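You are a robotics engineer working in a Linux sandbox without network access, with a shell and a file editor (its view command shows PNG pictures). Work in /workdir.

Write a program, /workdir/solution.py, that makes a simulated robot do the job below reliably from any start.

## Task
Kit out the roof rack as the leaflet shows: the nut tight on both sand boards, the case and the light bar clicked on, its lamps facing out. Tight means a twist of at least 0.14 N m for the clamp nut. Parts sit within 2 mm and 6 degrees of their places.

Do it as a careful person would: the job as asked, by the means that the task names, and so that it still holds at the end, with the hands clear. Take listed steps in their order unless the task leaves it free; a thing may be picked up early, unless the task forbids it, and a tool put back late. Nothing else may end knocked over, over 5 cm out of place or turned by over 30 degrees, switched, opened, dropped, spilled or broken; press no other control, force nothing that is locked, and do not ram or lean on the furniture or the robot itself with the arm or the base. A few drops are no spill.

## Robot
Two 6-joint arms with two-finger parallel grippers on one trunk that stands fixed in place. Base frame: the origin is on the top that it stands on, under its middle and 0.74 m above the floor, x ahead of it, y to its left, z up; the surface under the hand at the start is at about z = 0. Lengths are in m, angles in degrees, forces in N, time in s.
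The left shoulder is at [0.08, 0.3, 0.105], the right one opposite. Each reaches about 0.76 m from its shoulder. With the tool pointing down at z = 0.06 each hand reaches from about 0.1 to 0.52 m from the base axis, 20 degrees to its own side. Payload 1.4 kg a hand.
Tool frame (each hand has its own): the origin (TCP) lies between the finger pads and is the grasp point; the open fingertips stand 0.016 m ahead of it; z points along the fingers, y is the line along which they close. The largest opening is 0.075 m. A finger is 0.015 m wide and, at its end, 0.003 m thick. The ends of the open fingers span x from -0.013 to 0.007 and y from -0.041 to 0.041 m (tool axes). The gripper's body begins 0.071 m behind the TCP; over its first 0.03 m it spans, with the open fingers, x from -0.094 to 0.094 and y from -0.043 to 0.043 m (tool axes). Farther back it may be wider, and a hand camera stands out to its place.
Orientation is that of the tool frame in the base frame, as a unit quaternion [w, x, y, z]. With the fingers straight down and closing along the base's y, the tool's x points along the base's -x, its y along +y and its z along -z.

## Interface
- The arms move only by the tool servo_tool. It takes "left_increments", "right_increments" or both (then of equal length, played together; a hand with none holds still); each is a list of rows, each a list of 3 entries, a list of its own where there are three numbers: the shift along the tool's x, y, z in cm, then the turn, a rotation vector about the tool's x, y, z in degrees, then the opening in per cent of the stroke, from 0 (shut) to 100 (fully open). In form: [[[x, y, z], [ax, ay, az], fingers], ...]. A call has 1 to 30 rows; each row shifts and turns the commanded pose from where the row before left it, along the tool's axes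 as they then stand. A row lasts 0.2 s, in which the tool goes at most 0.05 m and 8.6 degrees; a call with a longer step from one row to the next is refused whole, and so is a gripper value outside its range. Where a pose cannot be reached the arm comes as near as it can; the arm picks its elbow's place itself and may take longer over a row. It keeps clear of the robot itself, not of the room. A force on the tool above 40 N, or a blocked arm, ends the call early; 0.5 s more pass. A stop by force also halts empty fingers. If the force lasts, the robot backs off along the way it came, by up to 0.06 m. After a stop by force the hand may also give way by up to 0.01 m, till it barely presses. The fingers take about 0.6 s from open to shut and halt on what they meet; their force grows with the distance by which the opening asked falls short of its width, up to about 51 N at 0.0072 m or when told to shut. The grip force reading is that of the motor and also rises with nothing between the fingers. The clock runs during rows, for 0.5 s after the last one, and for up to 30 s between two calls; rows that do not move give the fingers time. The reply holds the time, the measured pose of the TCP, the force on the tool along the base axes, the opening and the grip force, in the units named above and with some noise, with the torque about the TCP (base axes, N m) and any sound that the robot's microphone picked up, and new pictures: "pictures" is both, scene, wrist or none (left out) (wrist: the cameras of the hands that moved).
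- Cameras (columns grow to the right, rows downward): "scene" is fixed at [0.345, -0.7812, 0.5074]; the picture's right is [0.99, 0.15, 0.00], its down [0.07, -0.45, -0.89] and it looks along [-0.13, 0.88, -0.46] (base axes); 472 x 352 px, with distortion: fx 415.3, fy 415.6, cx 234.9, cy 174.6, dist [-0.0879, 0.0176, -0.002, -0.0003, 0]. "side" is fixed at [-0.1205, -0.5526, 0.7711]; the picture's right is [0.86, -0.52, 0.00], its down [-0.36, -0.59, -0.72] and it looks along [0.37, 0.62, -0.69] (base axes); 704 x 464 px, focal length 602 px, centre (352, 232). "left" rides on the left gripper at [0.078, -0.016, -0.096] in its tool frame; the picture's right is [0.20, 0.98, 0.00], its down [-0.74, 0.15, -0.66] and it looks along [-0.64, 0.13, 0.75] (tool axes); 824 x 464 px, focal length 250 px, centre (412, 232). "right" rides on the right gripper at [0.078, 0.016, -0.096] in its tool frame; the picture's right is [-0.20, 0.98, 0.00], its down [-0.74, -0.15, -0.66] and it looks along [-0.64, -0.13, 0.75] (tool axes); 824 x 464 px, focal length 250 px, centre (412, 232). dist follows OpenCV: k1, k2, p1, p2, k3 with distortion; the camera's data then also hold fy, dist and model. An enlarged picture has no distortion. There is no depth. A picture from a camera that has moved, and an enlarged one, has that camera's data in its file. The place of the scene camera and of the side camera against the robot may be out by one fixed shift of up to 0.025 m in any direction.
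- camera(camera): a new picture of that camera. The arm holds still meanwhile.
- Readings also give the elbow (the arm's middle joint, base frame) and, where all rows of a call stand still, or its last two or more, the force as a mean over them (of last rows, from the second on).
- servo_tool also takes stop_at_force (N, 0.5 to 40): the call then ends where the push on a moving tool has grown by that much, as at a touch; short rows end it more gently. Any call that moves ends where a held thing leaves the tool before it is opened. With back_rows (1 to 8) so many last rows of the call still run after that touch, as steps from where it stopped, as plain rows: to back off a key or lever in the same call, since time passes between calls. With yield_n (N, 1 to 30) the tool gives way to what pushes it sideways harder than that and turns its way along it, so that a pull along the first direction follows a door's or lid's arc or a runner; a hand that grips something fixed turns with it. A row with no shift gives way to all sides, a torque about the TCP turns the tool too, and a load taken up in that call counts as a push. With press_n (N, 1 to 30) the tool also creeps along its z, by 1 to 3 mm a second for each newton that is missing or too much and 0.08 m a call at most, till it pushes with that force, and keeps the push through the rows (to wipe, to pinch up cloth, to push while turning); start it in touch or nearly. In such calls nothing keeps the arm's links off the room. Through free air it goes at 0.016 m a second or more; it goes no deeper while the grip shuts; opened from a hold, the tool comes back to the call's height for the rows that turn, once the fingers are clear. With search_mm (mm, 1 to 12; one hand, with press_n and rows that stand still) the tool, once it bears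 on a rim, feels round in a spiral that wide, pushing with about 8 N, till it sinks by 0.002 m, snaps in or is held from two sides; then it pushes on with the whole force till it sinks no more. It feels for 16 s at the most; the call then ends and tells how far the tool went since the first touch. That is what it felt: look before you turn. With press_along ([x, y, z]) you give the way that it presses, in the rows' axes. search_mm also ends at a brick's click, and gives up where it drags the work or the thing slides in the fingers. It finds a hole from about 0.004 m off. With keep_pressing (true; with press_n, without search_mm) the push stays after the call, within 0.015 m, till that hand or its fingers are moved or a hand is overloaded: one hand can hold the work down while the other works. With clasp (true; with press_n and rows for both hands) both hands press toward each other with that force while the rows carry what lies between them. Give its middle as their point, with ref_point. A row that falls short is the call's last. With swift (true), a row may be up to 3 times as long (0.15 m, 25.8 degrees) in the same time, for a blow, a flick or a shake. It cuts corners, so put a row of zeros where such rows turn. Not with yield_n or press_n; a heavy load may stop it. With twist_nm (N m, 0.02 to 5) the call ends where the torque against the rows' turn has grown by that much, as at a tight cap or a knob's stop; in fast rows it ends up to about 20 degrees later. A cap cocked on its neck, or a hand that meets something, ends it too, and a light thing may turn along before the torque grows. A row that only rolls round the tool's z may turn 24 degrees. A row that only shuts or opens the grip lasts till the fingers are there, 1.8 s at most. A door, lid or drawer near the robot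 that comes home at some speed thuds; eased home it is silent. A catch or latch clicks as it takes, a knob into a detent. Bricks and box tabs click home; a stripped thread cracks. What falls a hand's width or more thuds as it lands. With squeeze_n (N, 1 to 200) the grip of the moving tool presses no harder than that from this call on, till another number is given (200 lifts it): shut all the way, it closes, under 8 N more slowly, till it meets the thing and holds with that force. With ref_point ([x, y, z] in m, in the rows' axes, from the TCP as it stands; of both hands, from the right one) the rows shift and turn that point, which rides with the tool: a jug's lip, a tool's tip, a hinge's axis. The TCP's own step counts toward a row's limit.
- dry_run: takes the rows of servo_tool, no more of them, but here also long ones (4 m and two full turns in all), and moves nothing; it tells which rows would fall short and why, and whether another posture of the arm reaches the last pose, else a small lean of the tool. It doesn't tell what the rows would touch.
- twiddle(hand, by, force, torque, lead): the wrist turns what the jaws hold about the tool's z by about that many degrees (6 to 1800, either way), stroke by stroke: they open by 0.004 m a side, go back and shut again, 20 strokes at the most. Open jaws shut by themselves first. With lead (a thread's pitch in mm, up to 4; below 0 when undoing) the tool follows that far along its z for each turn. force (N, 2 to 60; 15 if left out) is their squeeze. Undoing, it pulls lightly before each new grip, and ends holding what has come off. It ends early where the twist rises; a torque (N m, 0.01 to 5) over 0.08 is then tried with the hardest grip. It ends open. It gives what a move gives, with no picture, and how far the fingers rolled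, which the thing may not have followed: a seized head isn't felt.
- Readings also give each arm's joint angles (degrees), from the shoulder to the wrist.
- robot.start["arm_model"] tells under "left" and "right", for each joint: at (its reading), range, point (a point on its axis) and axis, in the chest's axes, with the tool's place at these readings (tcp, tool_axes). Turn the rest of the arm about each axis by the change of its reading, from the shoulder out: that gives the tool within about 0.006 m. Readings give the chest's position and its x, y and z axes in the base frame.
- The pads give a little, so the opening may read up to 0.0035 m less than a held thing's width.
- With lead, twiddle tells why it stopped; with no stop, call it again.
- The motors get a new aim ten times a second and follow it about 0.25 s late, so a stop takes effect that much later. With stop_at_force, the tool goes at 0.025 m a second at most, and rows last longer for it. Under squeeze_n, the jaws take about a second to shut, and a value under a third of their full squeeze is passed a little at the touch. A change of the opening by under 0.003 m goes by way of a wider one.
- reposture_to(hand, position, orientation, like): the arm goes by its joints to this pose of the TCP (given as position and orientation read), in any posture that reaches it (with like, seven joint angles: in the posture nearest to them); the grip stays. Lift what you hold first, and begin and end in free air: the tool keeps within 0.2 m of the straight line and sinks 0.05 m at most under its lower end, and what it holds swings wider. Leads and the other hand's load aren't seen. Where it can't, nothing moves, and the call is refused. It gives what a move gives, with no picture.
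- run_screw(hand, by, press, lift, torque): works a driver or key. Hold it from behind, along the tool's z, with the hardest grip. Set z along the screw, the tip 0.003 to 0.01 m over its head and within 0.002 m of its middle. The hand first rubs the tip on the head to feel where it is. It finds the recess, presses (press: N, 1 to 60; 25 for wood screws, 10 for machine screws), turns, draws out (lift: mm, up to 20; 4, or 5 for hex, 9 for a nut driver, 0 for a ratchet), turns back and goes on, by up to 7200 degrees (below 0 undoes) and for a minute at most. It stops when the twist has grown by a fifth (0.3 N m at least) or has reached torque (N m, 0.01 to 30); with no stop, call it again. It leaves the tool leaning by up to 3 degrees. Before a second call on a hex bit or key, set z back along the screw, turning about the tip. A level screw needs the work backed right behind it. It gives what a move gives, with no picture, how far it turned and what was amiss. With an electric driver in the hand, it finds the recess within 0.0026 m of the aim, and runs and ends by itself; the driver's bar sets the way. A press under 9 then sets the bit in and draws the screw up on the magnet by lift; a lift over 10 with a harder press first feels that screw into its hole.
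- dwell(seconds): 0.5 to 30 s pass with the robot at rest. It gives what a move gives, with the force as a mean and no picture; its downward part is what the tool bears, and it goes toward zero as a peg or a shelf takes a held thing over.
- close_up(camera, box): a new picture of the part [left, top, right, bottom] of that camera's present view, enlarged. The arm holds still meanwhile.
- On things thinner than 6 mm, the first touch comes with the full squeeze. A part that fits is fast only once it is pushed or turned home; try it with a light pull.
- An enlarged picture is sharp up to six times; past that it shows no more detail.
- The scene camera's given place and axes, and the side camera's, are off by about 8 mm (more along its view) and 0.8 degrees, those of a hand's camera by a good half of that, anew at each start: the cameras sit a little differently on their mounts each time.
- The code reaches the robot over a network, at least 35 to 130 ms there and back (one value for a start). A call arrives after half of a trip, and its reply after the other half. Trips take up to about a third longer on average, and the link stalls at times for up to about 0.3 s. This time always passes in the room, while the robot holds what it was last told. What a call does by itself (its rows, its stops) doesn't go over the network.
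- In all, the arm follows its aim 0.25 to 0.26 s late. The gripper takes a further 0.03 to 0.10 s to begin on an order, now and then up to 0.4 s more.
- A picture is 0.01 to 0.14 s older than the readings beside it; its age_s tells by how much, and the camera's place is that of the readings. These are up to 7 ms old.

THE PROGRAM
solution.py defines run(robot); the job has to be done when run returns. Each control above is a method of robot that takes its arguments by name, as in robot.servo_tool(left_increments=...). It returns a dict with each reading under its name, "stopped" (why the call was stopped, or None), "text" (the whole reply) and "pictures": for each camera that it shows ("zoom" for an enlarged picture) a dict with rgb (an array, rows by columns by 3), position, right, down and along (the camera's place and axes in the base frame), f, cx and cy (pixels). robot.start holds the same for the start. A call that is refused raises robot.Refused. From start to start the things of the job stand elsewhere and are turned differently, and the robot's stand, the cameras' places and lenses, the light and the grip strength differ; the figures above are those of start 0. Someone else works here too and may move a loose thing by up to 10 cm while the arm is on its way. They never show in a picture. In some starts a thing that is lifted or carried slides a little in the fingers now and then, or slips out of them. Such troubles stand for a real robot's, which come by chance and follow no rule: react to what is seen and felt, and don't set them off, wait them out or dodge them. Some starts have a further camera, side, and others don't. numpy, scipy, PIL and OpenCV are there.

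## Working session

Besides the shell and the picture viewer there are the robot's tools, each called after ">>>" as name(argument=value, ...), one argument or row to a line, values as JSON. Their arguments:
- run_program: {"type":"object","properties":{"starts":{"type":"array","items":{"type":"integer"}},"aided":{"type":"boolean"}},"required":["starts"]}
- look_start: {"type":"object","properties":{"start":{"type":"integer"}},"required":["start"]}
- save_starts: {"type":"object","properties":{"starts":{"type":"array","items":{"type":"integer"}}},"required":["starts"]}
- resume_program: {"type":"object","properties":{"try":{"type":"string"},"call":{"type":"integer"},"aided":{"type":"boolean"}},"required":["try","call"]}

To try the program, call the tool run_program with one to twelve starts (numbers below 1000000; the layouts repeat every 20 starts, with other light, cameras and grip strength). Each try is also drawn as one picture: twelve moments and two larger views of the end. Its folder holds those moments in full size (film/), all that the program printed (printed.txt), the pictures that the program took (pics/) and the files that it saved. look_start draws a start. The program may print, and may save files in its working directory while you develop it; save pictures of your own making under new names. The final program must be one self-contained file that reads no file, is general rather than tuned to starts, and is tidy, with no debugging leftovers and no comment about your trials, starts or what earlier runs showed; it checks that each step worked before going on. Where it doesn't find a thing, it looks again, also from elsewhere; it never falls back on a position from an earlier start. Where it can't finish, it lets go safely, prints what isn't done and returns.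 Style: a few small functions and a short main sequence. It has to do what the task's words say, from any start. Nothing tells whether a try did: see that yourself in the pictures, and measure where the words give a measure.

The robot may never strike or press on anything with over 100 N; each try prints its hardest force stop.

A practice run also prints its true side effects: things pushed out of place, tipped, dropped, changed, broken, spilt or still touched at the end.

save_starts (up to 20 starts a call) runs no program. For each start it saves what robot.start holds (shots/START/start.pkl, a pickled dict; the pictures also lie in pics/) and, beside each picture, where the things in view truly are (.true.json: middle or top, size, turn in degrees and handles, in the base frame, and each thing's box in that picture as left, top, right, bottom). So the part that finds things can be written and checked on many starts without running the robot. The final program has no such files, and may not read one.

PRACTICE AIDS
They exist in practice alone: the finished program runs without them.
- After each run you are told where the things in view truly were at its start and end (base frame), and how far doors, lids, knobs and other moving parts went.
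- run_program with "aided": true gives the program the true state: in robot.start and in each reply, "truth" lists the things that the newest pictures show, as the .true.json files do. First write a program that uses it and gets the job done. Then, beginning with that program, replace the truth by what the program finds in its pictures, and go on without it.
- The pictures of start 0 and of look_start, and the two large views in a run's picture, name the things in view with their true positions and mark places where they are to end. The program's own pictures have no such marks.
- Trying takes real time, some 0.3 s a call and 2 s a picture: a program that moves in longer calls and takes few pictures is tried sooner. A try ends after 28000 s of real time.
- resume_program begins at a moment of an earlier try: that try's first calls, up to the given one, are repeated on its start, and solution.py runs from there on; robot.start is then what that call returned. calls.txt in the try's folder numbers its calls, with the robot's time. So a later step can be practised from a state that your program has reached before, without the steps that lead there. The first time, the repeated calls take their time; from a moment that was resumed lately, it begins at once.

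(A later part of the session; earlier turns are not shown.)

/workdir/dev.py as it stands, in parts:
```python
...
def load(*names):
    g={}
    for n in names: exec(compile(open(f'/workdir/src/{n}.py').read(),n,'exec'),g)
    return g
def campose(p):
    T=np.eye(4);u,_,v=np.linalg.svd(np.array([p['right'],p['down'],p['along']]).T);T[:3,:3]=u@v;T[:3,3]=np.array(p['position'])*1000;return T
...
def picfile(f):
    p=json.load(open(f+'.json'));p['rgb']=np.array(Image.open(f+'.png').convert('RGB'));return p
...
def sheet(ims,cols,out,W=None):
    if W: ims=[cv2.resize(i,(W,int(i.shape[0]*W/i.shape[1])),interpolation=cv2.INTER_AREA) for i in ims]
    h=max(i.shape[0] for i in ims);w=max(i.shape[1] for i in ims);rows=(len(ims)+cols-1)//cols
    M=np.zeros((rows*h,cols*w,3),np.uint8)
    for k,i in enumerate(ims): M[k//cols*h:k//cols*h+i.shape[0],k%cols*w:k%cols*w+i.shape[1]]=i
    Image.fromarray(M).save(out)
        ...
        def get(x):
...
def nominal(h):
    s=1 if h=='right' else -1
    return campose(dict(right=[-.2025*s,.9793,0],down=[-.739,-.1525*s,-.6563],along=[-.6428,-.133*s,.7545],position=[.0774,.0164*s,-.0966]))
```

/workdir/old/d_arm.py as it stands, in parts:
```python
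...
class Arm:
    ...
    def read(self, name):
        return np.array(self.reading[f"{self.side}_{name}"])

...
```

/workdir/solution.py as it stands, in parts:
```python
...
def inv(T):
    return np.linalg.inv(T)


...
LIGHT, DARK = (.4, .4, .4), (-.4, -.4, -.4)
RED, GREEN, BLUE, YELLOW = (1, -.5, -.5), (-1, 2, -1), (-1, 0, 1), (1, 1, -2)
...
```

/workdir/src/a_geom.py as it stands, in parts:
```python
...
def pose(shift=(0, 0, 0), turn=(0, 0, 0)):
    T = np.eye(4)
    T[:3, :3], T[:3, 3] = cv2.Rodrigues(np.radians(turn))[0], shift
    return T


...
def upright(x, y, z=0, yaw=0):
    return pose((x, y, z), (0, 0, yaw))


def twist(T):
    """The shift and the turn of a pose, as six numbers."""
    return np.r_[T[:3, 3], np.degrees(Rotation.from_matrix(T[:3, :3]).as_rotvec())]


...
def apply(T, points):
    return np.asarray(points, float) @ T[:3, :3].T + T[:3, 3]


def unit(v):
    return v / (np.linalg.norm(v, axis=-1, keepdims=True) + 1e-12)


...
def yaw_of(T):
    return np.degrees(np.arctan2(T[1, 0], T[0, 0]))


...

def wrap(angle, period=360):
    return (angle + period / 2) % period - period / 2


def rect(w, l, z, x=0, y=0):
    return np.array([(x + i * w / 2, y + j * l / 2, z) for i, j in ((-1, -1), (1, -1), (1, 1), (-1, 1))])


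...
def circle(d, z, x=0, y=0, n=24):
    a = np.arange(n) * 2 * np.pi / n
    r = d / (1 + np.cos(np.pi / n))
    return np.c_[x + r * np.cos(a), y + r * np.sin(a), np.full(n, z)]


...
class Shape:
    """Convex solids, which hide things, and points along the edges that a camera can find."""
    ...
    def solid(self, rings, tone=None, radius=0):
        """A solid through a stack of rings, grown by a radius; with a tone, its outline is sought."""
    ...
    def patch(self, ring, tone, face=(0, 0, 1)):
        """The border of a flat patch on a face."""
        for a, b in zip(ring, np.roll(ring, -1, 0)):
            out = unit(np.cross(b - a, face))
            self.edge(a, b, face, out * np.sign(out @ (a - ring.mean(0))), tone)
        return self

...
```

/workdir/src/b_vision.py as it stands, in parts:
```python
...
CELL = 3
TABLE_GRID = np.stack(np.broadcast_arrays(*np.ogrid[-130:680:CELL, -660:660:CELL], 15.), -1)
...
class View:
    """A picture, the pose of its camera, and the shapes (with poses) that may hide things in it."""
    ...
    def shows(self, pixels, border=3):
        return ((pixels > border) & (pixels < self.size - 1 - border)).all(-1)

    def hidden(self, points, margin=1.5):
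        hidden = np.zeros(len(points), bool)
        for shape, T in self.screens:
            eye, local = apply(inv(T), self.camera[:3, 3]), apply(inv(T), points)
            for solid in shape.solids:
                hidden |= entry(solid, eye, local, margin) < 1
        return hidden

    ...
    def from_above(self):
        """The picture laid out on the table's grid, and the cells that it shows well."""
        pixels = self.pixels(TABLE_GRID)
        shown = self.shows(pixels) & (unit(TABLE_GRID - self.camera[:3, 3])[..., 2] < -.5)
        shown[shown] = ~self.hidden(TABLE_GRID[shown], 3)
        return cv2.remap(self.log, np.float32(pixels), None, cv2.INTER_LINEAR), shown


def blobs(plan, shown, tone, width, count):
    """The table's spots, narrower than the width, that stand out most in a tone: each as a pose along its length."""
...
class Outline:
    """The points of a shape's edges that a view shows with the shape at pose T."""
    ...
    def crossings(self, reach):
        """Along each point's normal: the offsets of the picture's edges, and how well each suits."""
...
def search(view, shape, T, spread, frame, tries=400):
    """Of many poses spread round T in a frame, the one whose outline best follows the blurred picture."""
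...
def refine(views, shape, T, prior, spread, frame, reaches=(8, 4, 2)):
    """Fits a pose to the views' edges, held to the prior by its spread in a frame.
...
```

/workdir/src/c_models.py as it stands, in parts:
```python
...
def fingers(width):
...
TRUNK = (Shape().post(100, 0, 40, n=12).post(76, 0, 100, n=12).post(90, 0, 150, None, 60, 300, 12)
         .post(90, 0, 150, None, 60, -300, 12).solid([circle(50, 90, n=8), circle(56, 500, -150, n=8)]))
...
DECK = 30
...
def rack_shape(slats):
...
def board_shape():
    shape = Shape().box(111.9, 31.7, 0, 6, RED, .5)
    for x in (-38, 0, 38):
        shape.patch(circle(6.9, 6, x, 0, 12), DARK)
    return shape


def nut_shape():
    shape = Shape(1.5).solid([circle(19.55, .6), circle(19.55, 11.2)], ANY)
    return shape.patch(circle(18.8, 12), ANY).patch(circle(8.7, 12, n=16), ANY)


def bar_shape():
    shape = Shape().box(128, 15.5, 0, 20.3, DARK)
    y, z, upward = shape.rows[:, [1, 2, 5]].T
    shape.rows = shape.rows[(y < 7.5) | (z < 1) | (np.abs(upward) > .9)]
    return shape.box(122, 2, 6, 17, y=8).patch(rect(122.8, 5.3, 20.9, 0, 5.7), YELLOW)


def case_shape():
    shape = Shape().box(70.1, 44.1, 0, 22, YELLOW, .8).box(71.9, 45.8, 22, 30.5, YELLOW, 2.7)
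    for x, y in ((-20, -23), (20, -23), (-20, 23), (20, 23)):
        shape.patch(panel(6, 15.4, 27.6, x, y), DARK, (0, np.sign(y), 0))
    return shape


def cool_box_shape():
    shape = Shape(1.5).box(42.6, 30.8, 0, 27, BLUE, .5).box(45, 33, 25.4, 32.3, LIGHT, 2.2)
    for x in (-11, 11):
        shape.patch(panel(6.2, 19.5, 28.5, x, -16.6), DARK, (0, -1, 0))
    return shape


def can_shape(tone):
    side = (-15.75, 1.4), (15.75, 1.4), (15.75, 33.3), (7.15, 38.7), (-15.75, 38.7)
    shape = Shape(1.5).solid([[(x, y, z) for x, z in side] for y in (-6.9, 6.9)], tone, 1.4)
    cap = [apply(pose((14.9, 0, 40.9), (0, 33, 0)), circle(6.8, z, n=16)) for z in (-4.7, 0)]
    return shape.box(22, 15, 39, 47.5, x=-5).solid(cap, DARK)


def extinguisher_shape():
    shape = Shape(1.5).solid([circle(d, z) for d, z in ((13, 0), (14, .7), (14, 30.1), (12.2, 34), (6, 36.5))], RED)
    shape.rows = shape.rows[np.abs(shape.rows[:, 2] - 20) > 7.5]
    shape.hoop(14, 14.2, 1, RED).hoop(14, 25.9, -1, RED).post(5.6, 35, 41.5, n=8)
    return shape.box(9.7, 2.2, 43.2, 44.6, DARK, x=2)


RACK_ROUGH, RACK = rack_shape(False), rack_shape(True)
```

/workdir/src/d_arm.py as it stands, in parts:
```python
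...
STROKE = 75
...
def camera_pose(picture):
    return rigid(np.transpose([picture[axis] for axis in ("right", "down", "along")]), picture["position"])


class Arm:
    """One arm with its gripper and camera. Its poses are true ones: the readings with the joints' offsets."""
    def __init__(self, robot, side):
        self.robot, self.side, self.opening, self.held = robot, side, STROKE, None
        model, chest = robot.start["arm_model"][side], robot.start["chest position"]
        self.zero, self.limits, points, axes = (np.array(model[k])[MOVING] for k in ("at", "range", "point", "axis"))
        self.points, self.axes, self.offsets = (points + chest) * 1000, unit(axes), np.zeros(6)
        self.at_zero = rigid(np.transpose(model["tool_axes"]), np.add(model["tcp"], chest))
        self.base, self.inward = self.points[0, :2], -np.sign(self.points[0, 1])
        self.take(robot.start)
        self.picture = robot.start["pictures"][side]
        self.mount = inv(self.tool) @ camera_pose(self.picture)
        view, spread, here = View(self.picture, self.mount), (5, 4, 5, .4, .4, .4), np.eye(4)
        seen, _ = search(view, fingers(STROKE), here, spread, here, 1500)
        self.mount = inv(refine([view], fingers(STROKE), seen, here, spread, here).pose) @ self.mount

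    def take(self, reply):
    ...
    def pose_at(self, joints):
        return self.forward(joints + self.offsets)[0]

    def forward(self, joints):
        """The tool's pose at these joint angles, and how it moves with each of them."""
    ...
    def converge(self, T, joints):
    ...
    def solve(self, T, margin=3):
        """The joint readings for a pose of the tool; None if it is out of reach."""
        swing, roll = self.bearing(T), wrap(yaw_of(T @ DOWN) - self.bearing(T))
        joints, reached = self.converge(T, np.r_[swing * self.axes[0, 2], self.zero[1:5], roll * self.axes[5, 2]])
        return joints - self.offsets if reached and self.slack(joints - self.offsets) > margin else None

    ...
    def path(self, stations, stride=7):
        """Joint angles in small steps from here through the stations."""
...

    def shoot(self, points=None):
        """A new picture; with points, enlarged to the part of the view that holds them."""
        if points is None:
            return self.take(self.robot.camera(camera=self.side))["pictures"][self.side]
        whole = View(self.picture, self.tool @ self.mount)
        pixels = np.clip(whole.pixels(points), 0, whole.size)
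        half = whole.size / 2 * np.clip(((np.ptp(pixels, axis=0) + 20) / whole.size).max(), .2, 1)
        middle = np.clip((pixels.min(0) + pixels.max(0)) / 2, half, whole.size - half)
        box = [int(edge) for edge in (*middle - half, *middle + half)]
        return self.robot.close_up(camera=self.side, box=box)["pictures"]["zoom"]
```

```bash
cd /workdir && python3 - <<'E'
s=open('src/d_arm.py').read()
s=s.replace('''        self.mount = inv(self.tool) @ camera_pose(self.picture)
        view, spread, here = View(self.picture, self.mount), (5, 4, 5, .4, .4, .4), np.eye(4)
        seen, _ = search(view, fingers(STROKE), here, spread, here, 1500)
        self.mount = inv(refine([view], fingers(STROKE), seen, here, spread, here).pose) @ self.mount
''','''        self.given_mount = inv(self.tool) @ camera_pose(self.picture)
        view, here = View(self.picture, self.given_mount), np.eye(4)
        self.mount = inv(match([view], fingers(STROKE), [here], (5, 4, 5, .4, .4, .4), here).pose) @ self.given_mount
''')
i=s.index("    def shoot(")
s=s[:i]+'''    def shoot(self, points=None):
        """A new picture; with points, enlarged to the part of the view that holds them."""
        if points is None:
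            return self.shot(self.robot.camera(camera=self.side)["pictures"][self.side])
        whole = View(self.picture, self.tool @ self.mount)
        pixels = np.clip(whole.pixels(points), 0, whole.size)
        half = whole.size / 2 * np.clip(((np.ptp(pixels, axis=0) + 20) / whole.size).max(), .2, 1)
        middle = np.clip((pixels.min(0) + pixels.max(0)) / 2, half, whole.size - half)
        box = [int(edge) for edge in (*middle - half, *middle + half)]
        return self.shot(self.robot.close_up(camera=self.side, box=box)["pictures"]["zoom"])

    def shot(self, picture):
        self.joints = self.converge(camera_pose(picture) @ inv(self.given_mount), self.joints)[0]
        return Shot(self, self.joints, round(self.width), picture)


class Shot:
    """A picture with the state of the arm that took it."""

    def __init__(self, arm, joints, width, picture):
        self.arm, self.joints, self.width, self.picture = arm, joints, width, picture

    @property
    def tool(self):
        return self.arm.pose_at(self.joints)

    def view(self, screens=()):
        return View(self.picture, self.tool @ self.arm.mount, [(fingers(self.width), self.tool), *screens])
'''
open('src/d_arm.py','w').write(s)
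s=open('src/b_vision.py').read()
s+='''

def match(views, shape, guesses, spread, frame=None, tries=1000):
    """The best fit of a shape near any of the guesses; the spread counts in a frame, or about the guess."""
    starts = []
    for guess in guesses:
        about = upright(*guess[:3, 3]) if frame is None else frame
        starts.append((*search(views[0], shape, guess, spread, about, tries), guess, about))
    starts.sort(key=lambda start: -start[1])
    return max((refine(views, shape, T, guess, spread, about) for T, _, guess, about in starts[:3]), key=evidence)


def evidence(fit):
    """The points on fitting edges less those that are not."""
    return fit.support * (2 - 1 / max(fit.share, .01))
'''
open('src/b_vision.py','w').write(s)
s=open('src/c_models.py').read()
s=s.replace('''RACK_ROUGH, RACK = rack_shape(False), rack_shape(True)
''','''def leaflet_shape():
    face = np.array([(0, -210, 1), (0, 210, 1), (134, 210, 265), (134, -210, 265)])
    shape = Shape(8).solid([rect(190, 416, 0, 97), rect(2, 416, 260, 135)])
    return shape.patch(face, LIGHT, unit(np.array([-265, 0, 134])))


RACK_ROUGH, RACK, LEAFLET = rack_shape(False), rack_shape(True), leaflet_shape()
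BOARD_REST = Shape().box(132, 100, 0, 5).box(46, 100, 5, 12)
TABLE = Shape().box(3000, 3000, -100, 0)


class Part:
    """A part of the kit. In its own frame it stands on z = 0 with its length along x.

    place: its pose on the rack; turns: the other yaws at which it looks the same;
    entry: how far above its place it meets its mount; press: the force that seats it, if it needs one;
    grips: for each way to hold it, the yaw of the hand, the width and the height of the fingertips."""

    def __init__(self, name, shape, tones, place, turns, entry, press, grips):
        self.name, self.shape, self.tones, self.place, self.turns = name, shape, tones, upright(*place), turns
        self.entry, self.press, self.grips = entry, press, grips
        self.size = np.ptp(shape.bounds, axis=0)
        self.rests, self.pose, self.done = [np.eye(4)], None, False


def kit():
    """The parts in the leaflet's order."""
    any_way = range(0, 360, 30)
    boards = [Part(f"{nth} sand board", board_shape(), [RED], (0, 0, z, 90), (0, 180), 57 - z, 10, [(0, 31.7, .8)])
              for nth, z in (("first", 34), ("second", 40))]
    for board in boards:
        board.rests.insert(0, upright(0, 0, 14))
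    return boards + [
        Part("clamp nut", nut_shape(), [DARK, LIGHT, BLUE], (0, 0, 46, 0), any_way, 11, 8,
             [(yaw, 19.5, 2.5) for yaw in any_way[:6]]),
        Part("light bar", bar_shape(), [YELLOW, DARK], (42, 91.7, DECK, 0), (0,), 4, 20, [(0, 16, 6)]),
        Part("cargo case", case_shape(), [YELLOW], (78, 25, DECK, 90), (0, 180), 4, 20, [(0, 45.8, 13)]),
        Part("cool box", cool_box_shape(), [BLUE, LIGHT], (78, -56, DECK, -90), (0,), 10, 0, [(0, 33, 16), (90, 45, 16)]),
        Part("green jerry can", can_shape(GREEN), [GREEN], (36, -114, DECK, 90), (0,), 10, 0, [(0, 16.6, 20)]),
        Part("red jerry can", can_shape(RED), [RED], (-8, -114, DECK, 90), (0,), 10, 0, [(0, 16.6, 20)]),
        Part("extinguisher", extinguisher_shape(), [RED], (89.7, -118, DECK, -90), (0,), 12, 0,
             [(yaw, 14, 17) for yaw in any_way[:6]])]
''')
open('src/c_models.py','w').write(s)
E
cat > src/e_scene.py <<'E'


# --------------------------------------------------------------- the scene

ARM_ERROR = np.array([.7, .7, .7, 2.5, 2.5, 2.5])


class Scene:
    """What is known of the table: the rack, the leaflets and the parts."""

    def __init__(self, arms):
        self.arms, self.parts = arms, kit()
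        self.rack, self.leaflets, self.fixtures, self.sightings = None, [], [], []

    def things(self, but=None):
        """The shapes that stand on the table, with their poses."""
        things = [(part.shape, part.pose) for part in self.parts if part.pose is not None]
        things += [(LEAFLET, T) for T in self.leaflets] + [(TRUNK, np.eye(4))]
        things += [(RACK, self.rack)] if self.rack is not None else []
        return [thing for thing in things if thing[0] is not but]

    def find_rack(self, shots):
        """Takes the darkest area of the deck's size for the rack, and fits it in each picture."""
        if self.rack is None:
            dark = 0
            for plan, shown in (shot.view(self.things()).from_above() for shot in shots):
                dark += shown * np.sign(np.percentile(plan.mean(2)[shown], 80) - .55 - plan.mean(2))
            deck = cv2.blur(np.clip(dark, -1, 1), (252 // CELL, 162 // CELL)) - (TABLE_GRID[..., 0] < 120)
            guess = upright(*TABLE_GRID.reshape(-1, 3)[deck.argmax(), :2] - (42, -20))
        else:
            guess = self.rack
        for shot in shots:
            guesses = [guess @ upright(0, 0, 0, yaw) for yaw in (0, -8, 8)]
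            view, frame = shot.view(self.things(RACK)), upright(*shot.tool[:3, 3])
            fit = match([view], RACK_ROUGH, guesses, (9, 9, 6, 2.5, 2.5, 4), frame, 1500)
            if fit.share > .7 and fit.support > 200:
                self.sightings.append((shot.arm, shot.joints, inv(shot.tool) @ fit.pose))
        if self.sightings:
            self.calibrate(guess)

    def calibrate(self, guess):
        """Fits the rack's place and the joints' offsets to all sightings of the rack."""
        def misfit(x):
            rack, offsets = upright(*x[:2], 0, x[2]), dict(zip(self.arms, x[3:].reshape(2, 6)))
            misses = [twist(inv(arm.forward(joints + offsets[arm])[0]) @ rack @ inv(seen)) / (1.5, 1.5, 1.5, .5, .5, .5)
                      for arm, joints, seen in self.sightings]
            return np.r_[np.ravel(misses), x[3:] / np.tile(ARM_ERROR, 2)]

        x = least_squares(misfit, np.r_[guess[:2, 3], yaw_of(guess), np.zeros(12)], loss="soft_l1", f_scale=2).x
        self.rack = upright(*x[:2], 0, x[2])
        for arm, offsets in zip(self.arms, x[3:].reshape(2, 6)):
            arm.offsets = offsets
E
cat > devs.py <<'E'
from dev import *
import os,time
g=load('a_geom','b_vision','c_models','d_arm','e_scene');globals().update(g)
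np.set_printoptions(precision=1,suppress=True,linewidth=200)
def truth(layout):
    seen=[]
    for f in sorted(glob.glob(f'/workdir/shots/{layout%20}/pics/*.true.json')):
        d=json.load(open(f))
        for t in (d if isinstance(d,list) else d.get('things',d.get('truth'))):
            if not any(s['name']==t['name'] and np.allclose(s['centre'],t['centre'],atol=.003) for s in seen): seen.append(t)
    return seen
def survey_shots(s):
    d=f'/workdir/runs/009_start{s}/pics/';out=[];arms=[]
    class R: start=pickle.load(open(f'/workdir/shots/{s%20}/start.pkl','rb'))
    for h in('right','left'):
        p=R.start['pictures'][h]=picfile(d+'000_'+h);W=campose(p)@inv(nominal(h))
        R.start[h+'_position']=W[:3,3]/1000;R.start[h+'_orientation']=np.roll(Rotation.from_matrix(W[:3,:3]).as_quat(),1)
        A=Arm(R,h);arms.append(A)
        for f in sorted(glob.glob(d+f'*_{h}.png')):
            p=picfile(f[:-4]);A.joints=A.solve(campose(p)@inv(nominal(h)),-10);sh=A.shot(p);sh.name=os.path.basename(f)[:-4];out.append(sh)
    return arms,out
def wire(im,v,shape,T,col=(0,255,0)):
    for rings in shape.rings:
        px=v.pixels(apply(T,rings)).round().astype(int)
        for r in px: cv2.polylines(im,[r],True,col,1)
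        for r in px.transpose(1,0,2): cv2.polylines(im,[np.ascontiguousarray(r)],False,col,1)
def draw(view,items,k=1,gamma=.7):
    im=(255*(view.rgb/255.)**gamma).astype(np.uint8)
    if k!=1: im=cv2.resize(im,None,fx=k,fy=k,interpolation=cv2.INTER_CUBIC)
    im=np.ascontiguousarray(im)
    for shape,T in items:
        l=Outline(view,shape,T)
        if not len(l.point): continue
        off,suit=l.crossings(2);ok=((np.abs(off)<1.2)&(suit>.15)).any(1)
        for p,o in zip(l.pixel,ok): cv2.circle(im,tuple(int(round(c)) for c in ((p+.5)*k-.5)*16),18,(0,255,0) if o else (255,0,255),-1,cv2.LINE_AA,4)
    return im
E
cat > t11.py <<'E'
from devs import *
LT={22:(520,-2,-88),25:(618,-282,-91),26:(591,-29,-84),32:(620,146,-91),37:(611,13,-89)};cal={};ims=[]
for s in(21,22,25,26,28,32,37,39):
    arms,S=survey_shots(s);t=time.time();sc=Scene(arms);sc.find_rack(S)
    print(s,round(time.time()-t,1),len(sc.sightings),twist(sc.rack),arms[0].offsets,arms[1].offsets)
    cal[s]=(sc.rack,[a.offsets for a in arms])
    if s in LT:
        L=upright(*LT[s][:2],0,LT[s][2]+90)@upright(-96.5,0);print('   leaflet in rack',twist(inv(sc.rack)@L))
        if s in(22,25,32):
            for k in(3,4) if s!=25 else (1,8): ims.append(draw(S[k].view(),[(LEAFLET,L)]))
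pickle.dump(cal,open('cal9.pkl','wb'));sheet(ims,2,'pics/a.png',700)
E
python3 t11.py
```

```text
21 11.0 5 [290.  -68.3   0.    0.    0.   -2.4] [-0.4  0.2  0.5  1.7  1.3  1.5] [ 0.8 -0.1 -0.  -2.  -0.7 -2.2]
22 8.9 7 [199.1  29.5   0.    0.    0.   -1.8] [-1.   0.2 -0.1 -0.5 -1.5 -6.6] [ 0.8 -0.6 -0.3 -4.2 -0.8 -1. ]
   leaflet in rack [225.4 -27.9   0.    0.    0.    3.8]
25 9.1 8 [ 289.3 -265.5    0.     0.     0.     0.1] [ 1.  -0.3 -0.1 -0.3  2.2 -0.7] [0.2 1.6 0.1 0.9 2.2 3.8]
   leaflet in rack [232.2 -15.1   0.    0.    0.   -1.1]
26 9.8 6 [303.3  31.9   0.    0.    0.   -0.9] [-0.7 -0.7  0.1 -1.9  1.4  3.7] [ 0.4 -0.3 -0.1 -4.1 -2.  -1.2]
   leaflet in rack [192.7 -68.2   0.    0.    0.    6.9]
28 8.8 6 [294.7 -69.2   0.    0.    0.   -0.8] [ 0.6 -0.3  0.3 -0.9  3.   0.4] [ 1.9  1.6  0.  -1.7  3.1  1. ]
32 7.8 5 [283.8 130.4   0.    0.    0.   -1. ] [0.  0.  0.5 2.2 1.4 0.4] [ 0.1  0.2  0.1  1.  -0.5 -0.3]
   leaflet in rack [239.4  21.2   0.    0.    0.   -0. ]
37 8.3 6 [282.8  84.9   0.    0.    0.    1.7] [ 0.3 -1.2  0.9 -0.5 -1.4 -0.5] [-0.9  0.3  0.5  2.6  0.7 -0.4]
   leaflet in rack [229.4 -80.6   0.    0.    0.   -0.7]
39 9.7 7 [ 301.  -165.     0.     0.     0.     0.4] [ 0.7 -0.2 -0.6 -2.5  1.1 -0.1] [-0.3  0.5  0.3 -2.3 -0.5  0.2]
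```

View /workdir/pics/a.png

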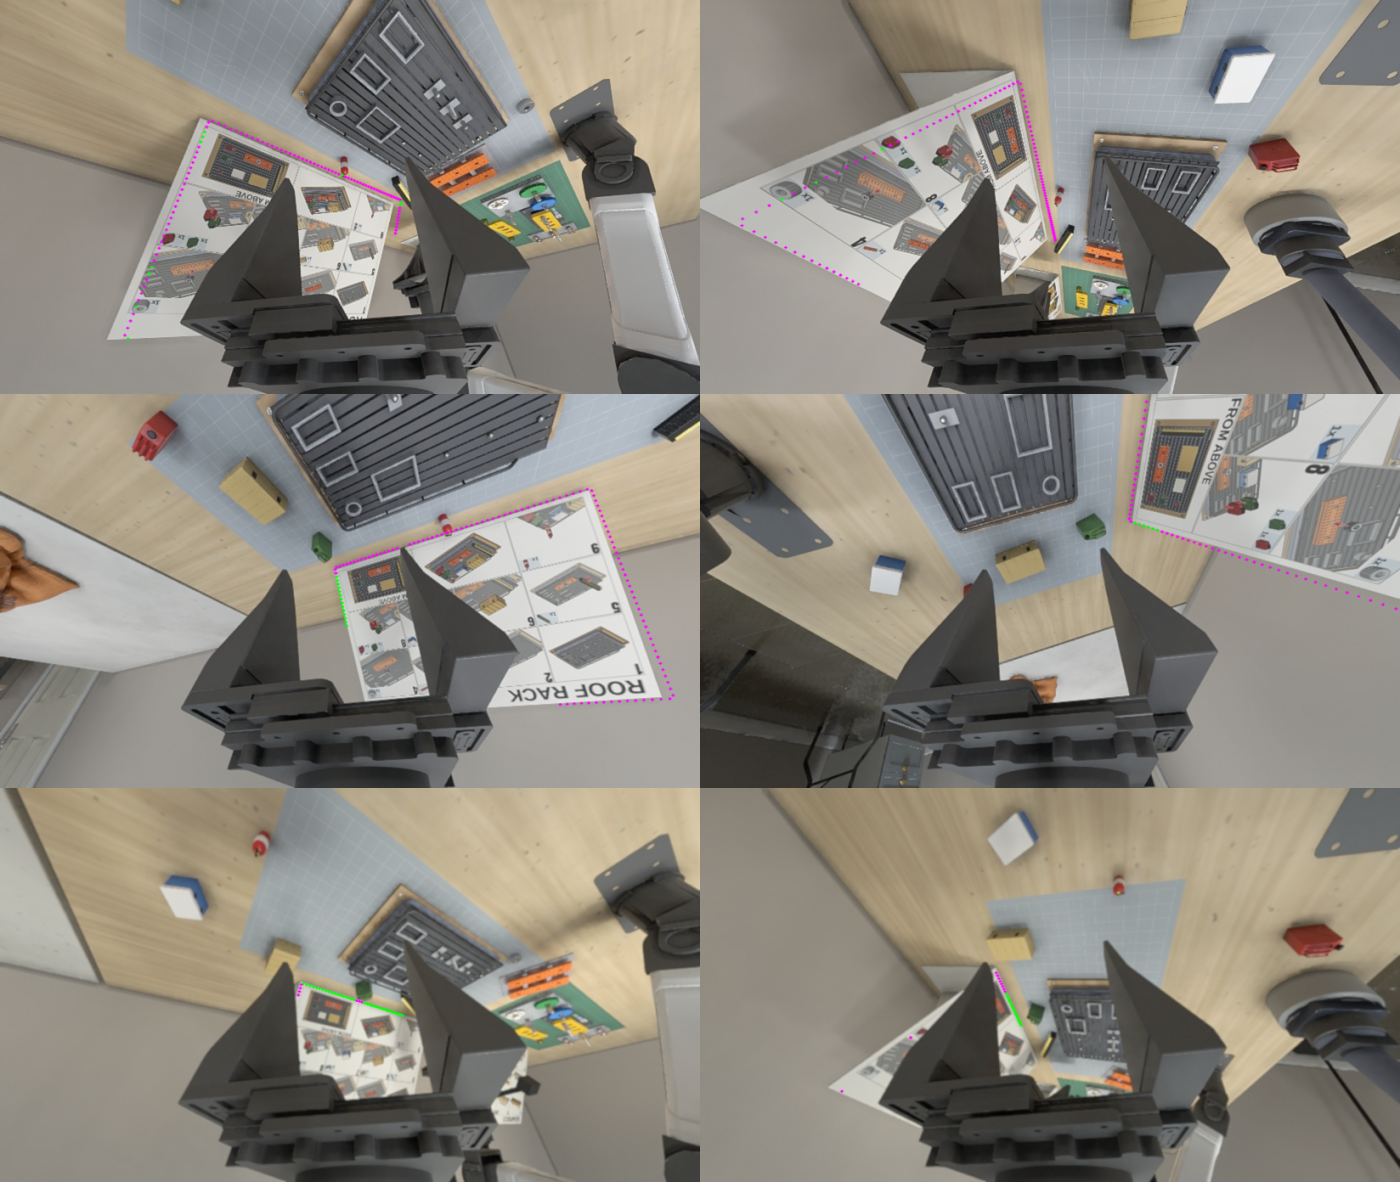

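```bash
cd /workdir && cat >> src/e_scene.py <<'E'

    def find_leaflets(self, shots):
        """Fits leaning sheets along the back of the table."""
        guesses = [self.rack @ upright(215, y) for y in range(-150, 800, 90)]
        fits = [match([view], LEAFLET, guesses, (20, 35, 3, 1, 1, 4), tries=500)
                for view in (shot.view([(RACK, self.rack)]) for shot in shots)]
        for fit in sorted(fits, key=evidence, reverse=True):
            if evidence(fit) > 20 and all(apart(fit.pose, other) > 380 for other in self.leaflets):
                self.leaflets.append(upright(*fit.pose[:2, 3], 0, yaw_of(fit.pose)))

    def spot(self, shot, parts):
        """For each of the parts, the best fit among the picture's blobs of its tones."""
        view = shot.view(self.things())
        plan, shown = view.from_above()
        for part in parts:
            fits, (length, width, height) = [Fit(None, 0, 0)], part.size
            period = 360 // len(part.turns)
            yaws = range(0, period, 180 if length > 100 else 45) if length > 25 else [0]
            for tone in part.tones:
                for at, extent in blobs(plan, shown, tone, int(width + height + 12), 3):
                    if .4 * length < extent < 1.3 * length + 2 * height:
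                        guesses = [at @ upright(0, 0, 0, yaw) @ rest for rest in part.rests for yaw in yaws]
                        fits.append(match([view], part.shape, guesses, (7, 7, 2, 1, 1, 14), tries=300))
            yield part, fits
E
python3 - <<'E'
s=open('/workdir/src/a_geom.py').read()
s=s.replace('''def wrap(angle''','''def apart(A, B):
    return np.linalg.norm(A[:2, 3] - B[:2, 3])


def wrap(angle''')
open('/workdir/src/a_geom.py','w').write(s)
E
cat > t12.py <<'E'
from devs import *
import sys
cal=pickle.load(open('cal9.pkl','rb'))
NAME={'first':'sand board','clamp':'clamp nut','light':'light bar','cargo':'model cargo case','cool':'model cool box','green':'model jerry can','red':'model jerry can','extinguisher':'model extinguisher'}
for s in map(int,sys.argv[1:]):
    arms,S=survey_shots(s);sc=Scene(arms);sc.rack=cal[s][0]
    for a,o in zip(arms,cal[s][1]): a.offsets=o
    t=time.time();sc.find_leaflets(S);print(s,round(time.time()-t,1),[twist(T)[[0,1,5]] for T in sc.leaflets]);t=time.time()
    parts=[p for p in sc.parts if 'second' not in p.name];res={p.name:[] for p in parts};tr=truth(s)
    for sh in S:
        for p,fits in sc.spot(sh,parts):
            for f in fits[1:]:
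                d=min(np.linalg.norm(np.array(t_['centre'][:2])*1000-f.pose[:2,3]) for t_ in tr if t_['name']==NAME[p.name.split()[0]])
                res[p.name].append((evidence(f),f.share,d,f.pose))
    print('  time',round(time.time()-t,1))
    for n,r in res.items():
        r.sort(key=lambda a:-a[0]);good=[a for a in r if a[2]<22];bad=[a for a in r if a[2]>=22]
        print(f'  {n[:9]:9}',len(r),'good',' '.join(f'{e:.0f}/{q:.2f}/{d:.0f}' for e,q,d,_ in good[:4]),'| bad',' '.join(f'{e:.0f}/{q:.2f}@{T[0,3]:.0f},{T[1,3]:.0f}' for e,q,d,T in bad[:2] if e>0))
E
export OMP_NUM_THREADS=1; (python3 t12.py 21 22 25 26 > o1.txt &  python3 t12.py 28 32 37 39 > o2.txt; wait); cat o1.txt o2.txt
```

```text
21 3.5 [array([529. , -97.1,  -2.4]), array([513. , 555.9,  -1. ])]
  time 51.3
  first san 19 good 125/0.97/15 123/0.97/22 116/0.92/5 106/0.96/15 | bad 124/0.97@404,130
  clamp nut 94 good  | bad 47/0.82@455,-61 42/0.70@183,-104
  light bar 23 good 213/0.99/3 | bad 32/0.58@321,-231 9/0.53@364,-233
  cargo cas 30 good 69/0.91/9 67/0.84/15 64/0.93/10 23/0.64/20 | bad 34/0.77@455,-104 32/0.73@266,17
  cool box  64 good 137/0.95/8 125/0.93/3 121/0.91/4 116/0.92/9 | bad 5/0.53@448,-116
  green jer 26 good 66/0.99/1 62/0.99/10 61/1.00/3 59/0.98/5 | bad 30/0.81@313,498 26/1.00@224,280
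  red jerry 28 good 60/1.00/2 57/1.00/7 53/1.00/7 49/0.94/11 | bad 28/0.79@313,498 23/0.78@370,-232
  extinguis 32 good 40/0.89/9 39/0.91/9 37/0.85/9 32/0.79/9 | bad 
22 3.5 [array([433.9, -16. ,  -0.1]), array([429.6, 650.5,  -1.3])]
  time 59.5
  first san 13 good 108/0.86/16 80/0.78/21 38/0.68/16 | bad 69/0.89@281,197 54/0.97@209,-126
  clamp nut 80 good  | bad 74/0.92@347,520 73/0.92@347,521
  light bar 24 good 256/1.00/21 256/1.00/20 227/0.99/18 225/0.99/18 | bad 37/0.60@401,211 6/0.54@366,128
  cargo cas 22 good 74/0.95/6 64/0.78/11 43/0.77/10 27/0.72/11 | bad 54/0.72@252,225 49/0.70@258,241
  cool box  66 good 119/0.97/7 118/0.96/8 105/1.00/2 97/1.00/7 | bad 18/0.58@275,-311
  green jer 27 good 68/1.00/7 51/0.96/5 42/1.00/7 | bad 23/0.93@273,-263 20/0.70@151,372
  red jerry 32 good 68/0.99/10 63/0.98/10 62/1.00/3 41/0.90/6 | bad 23/0.68@391,4 21/0.65@234,207
  extinguis 35 good 42/0.93/19 39/0.87/14 39/0.88/13 39/0.89/13 | bad 
25 6.0 [array([ 524.5, -285.3,    0.2]), array([496.6, 377.6,  -1.7])]
  time 74.6
  first san 19 good 150/0.99/1 148/1.00/3 146/0.97/2 124/0.96/10 | bad 10/0.54@297,335 6/0.53@407,327
  clamp nut 80 good 85/0.93/4 | bad 81/0.97@416,488 57/0.82@278,106
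  light bar 34 good 188/0.96/2 165/1.00/6 154/1.00/5 152/1.00/5 | bad 2/0.51@174,-54 2/0.51@454,-9
  cargo cas 27 good 118/1.00/2 118/1.00/3 117/0.99/3 117/1.00/4 | bad 18/0.63@189,-45 13/0.58@277,425
  cool box  54 good 116/1.00/2 115/1.00/3 84/0.92/4 | bad 26/0.61@276,219 17/0.57@278,216
  green jer 27 good 65/1.00/3 63/1.00/4 61/1.00/3 58/1.00/5 | bad 16/0.66@266,118 14/0.61@270,128
  red jerry 34 good 55/1.00/5 54/0.96/5 | bad 15/0.64@203,-59 11/0.59@165,-50
  extinguis 29 good 47/0.92/1 45/0.92/1 41/0.87/5 38/0.87/1 | bad 
26 4.1 [array([514.3, -47.6,   4.6]), array([520.2, 655.2,  -0.5])]
  time 51.0
  first san 12 good 128/0.97/20 67/0.94/22 | bad 130/0.92@334,218 74/0.83@355,273
  clamp nut 73 good  | bad 76/0.95@443,528 46/0.78@314,206
  light bar 21 good 100/0.99/16 98/0.98/11 -17/0.42/21 | bad 152/0.87@261,93 47/0.68@262,22
  cargo cas 29 good 107/0.97/9 78/0.97/14 65/1.00/10 41/0.67/14 | bad 45/0.71@317,246 41/0.80@280,114
  cool box  56 good 136/0.97/11 129/0.93/9 127/0.93/9 126/0.91/7 | bad 4/0.54@536,-159
  green jer 25 good 68/1.00/16 62/0.98/13 61/0.98/16 61/1.00/12 | bad 7/0.59@453,-203 5/0.54@307,632
  red jerry 33 good 62/0.98/17 56/0.98/14 52/1.00/12 51/1.00/14 | bad 33/0.74@293,228 27/0.77@251,-210
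  extinguis 35 good 44/0.94/18 34/0.81/14 33/0.82/13 32/0.86/13 | bad 
28 3.6 [array([505.9, -53.4,   3.5]), array([509.6, 571.3,  -0.9])]
  time 51.7
  first san 23 good 125/0.95/7 116/0.96/15 106/0.94/15 79/0.90/13 | bad 107/0.94@413,144 75/0.91@413,176
  clamp nut 78 good 73/0.93/19 67/0.87/14 | bad 40/0.74@165,-196 36/0.71@112,-191
  light bar 35 good 205/0.99/9 205/0.99/9 186/0.96/17 186/1.00/16 | bad 60/0.76@456,-49 18/0.60@457,-62
  cargo cas 29 good 129/0.98/5 59/0.76/18 | bad 46/0.80@303,521 30/0.76@374,-216
  cool box  65 good 131/0.97/3 131/0.97/2 131/0.99/7 131/0.99/7 | bad 13/0.64@438,-9 8/0.63@435,-27
  green jer 29 good 57/1.00/5 57/1.00/4 52/1.00/12 45/0.92/16 | bad 19/0.74@291,312 16/0.65@315,513
  red jerry 33 good 60/0.98/12 59/1.00/14 56/1.00/7 53/1.00/12 | bad 20/0.69@316,504 17/0.71@378,-230
  extinguis 30 good 23/0.72/12 18/0.67/12 9/0.58/16 | bad 
32 2.9 [array([524. , 137.7,  -2. ]), array([505.1, 766.7,   0.2])]
  time 61.1
  first san 14 good  | bad 55/1.00@355,-26 21/0.77@250,69
  clamp nut 72 good 41/0.77/22 | bad 81/0.98@424,635 45/0.76@44,-157
  light bar 30 good 176/0.98/8 132/0.94/9 94/0.80/8 | bad 61/0.74@445,193 35/0.66@242,70
  cargo cas 30 good 107/0.97/14 98/0.95/17 91/0.90/15 80/0.83/14 | bad 30/0.73@259,207 5/0.55@455,49
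  cool box  68 good 132/1.00/16 127/0.94/11 125/0.91/15 124/0.91/14 | bad 2/0.52@290,390
  green jer 23 good 68/0.99/7 62/0.94/15 55/1.00/9 46/0.93/1 | bad 4/0.53@278,523 3/0.53@424,-123
  red jerry 32 good 64/1.00/7 56/0.98/7 55/1.00/8 52/0.97/5 | bad 20/0.78@274,349 17/0.73@245,214
  extinguis 39 good 43/0.91/11 40/0.89/16 39/0.87/12 33/0.80/12 | bad 
37 4.7 [array([513.3,  12. ,   3. ])]
  time 72.3
  first san 14 good  | bad 52/0.99@360,-68 48/1.00@351,202
  clamp nut 79 good  | bad 81/0.97@406,598 70/0.92@400,588
  light bar 20 good  | bad 109/0.87@551,396 30/0.59@513,392
  cargo cas 25 good 74/0.84/11 52/0.74/3 | bad 14/0.60@258,-39 9/0.57@360,-63
  cool box  65 good 125/0.98/7 124/0.98/7 123/0.90/4 117/0.88/4 | bad 
  green jer 21 good 59/1.00/4 56/1.00/5 52/1.00/1 50/0.88/9 | bad 21/0.65@282,663 4/0.56@264,475
  red jerry 31 good 56/1.00/4 55/1.00/4 52/0.97/9 51/1.00/1 | bad 30/0.81@178,287 28/0.92@178,286
  extinguis 36 good 45/0.96/3 44/0.95/6 31/0.79/8 28/0.77/7 | bad 
39 5.0 [array([ 543.2, -191.5,   -0.6]), array([514.9, 456.4,  -0.8])]
  time 58.6
  first san 16 good 129/0.97/20 127/0.97/20 95/0.87/11 80/0.92/12 | bad 123/0.97@406,58 102/0.93@418,118
  clamp nut 73 good  | bad 80/0.96@436,326 37/0.72@268,207
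  light bar 37 good 201/1.00/14 168/0.97/17 163/0.98/14 163/0.98/13 | bad 15/0.56@504,49 11/0.53@345,-324
  cargo cas 24 good 121/0.94/15 104/0.94/14 98/0.91/16 76/0.84/15 | bad 9/0.54@413,115 9/0.54@400,91
  cool box  61 good 133/0.95/16 94/1.00/17 | bad 4/0.52@537,-386 3/0.51@395,67
  green jer 35 good 66/1.00/11 62/0.98/13 62/1.00/14 59/0.98/14 | bad 17/0.67@295,401 15/0.63@289,208
  red jerry 33 good 64/1.00/15 58/1.00/16 31/1.00/14 | bad 30/1.00@363,-396 9/0.58@362,-397
  extinguis 27 good 16/0.69/16 12/0.69/14 11/0.71/16 7/0.68/14 | bad 
```

```bash
cd /workdir && cat > t13.py <<'E'
from devs import *
cal=pickle.load(open('cal9.pkl','rb'));ims=[]
for s in cal:
    arms,S=survey_shots(s)
    for a,o in zip(arms,cal[s][1]): a.offsets=o
    row=[]
    for name,n in(('clamp nut',5),('thumb nut',6)):
      for t in truth(s):
        if t['name']!=name: continue
        c=np.array(t['centre'])*1000
        for sh in S:
            v=sh.view();px=v.pixels(c)
            if v.shows(px,12) and not v.hidden(c[None],5)[0] and unit(c-v.camera[:3,3])[2]<-.5 and len(row)<n:
                row.append(cv2.resize(cv2.getRectSubPix(sh.picture['rgb'],(80,80),tuple(px)),None,fx=2,fy=2,interpolation=cv2.INTER_CUBIC))
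      row+=[np.zeros((160,160,3),np.uint8)]*(n-len(row))
    ims.append(np.hstack(row))
sheet(ims,2,'pics/a.png')
E
python3 t13.py
```

```text
(no output)
```

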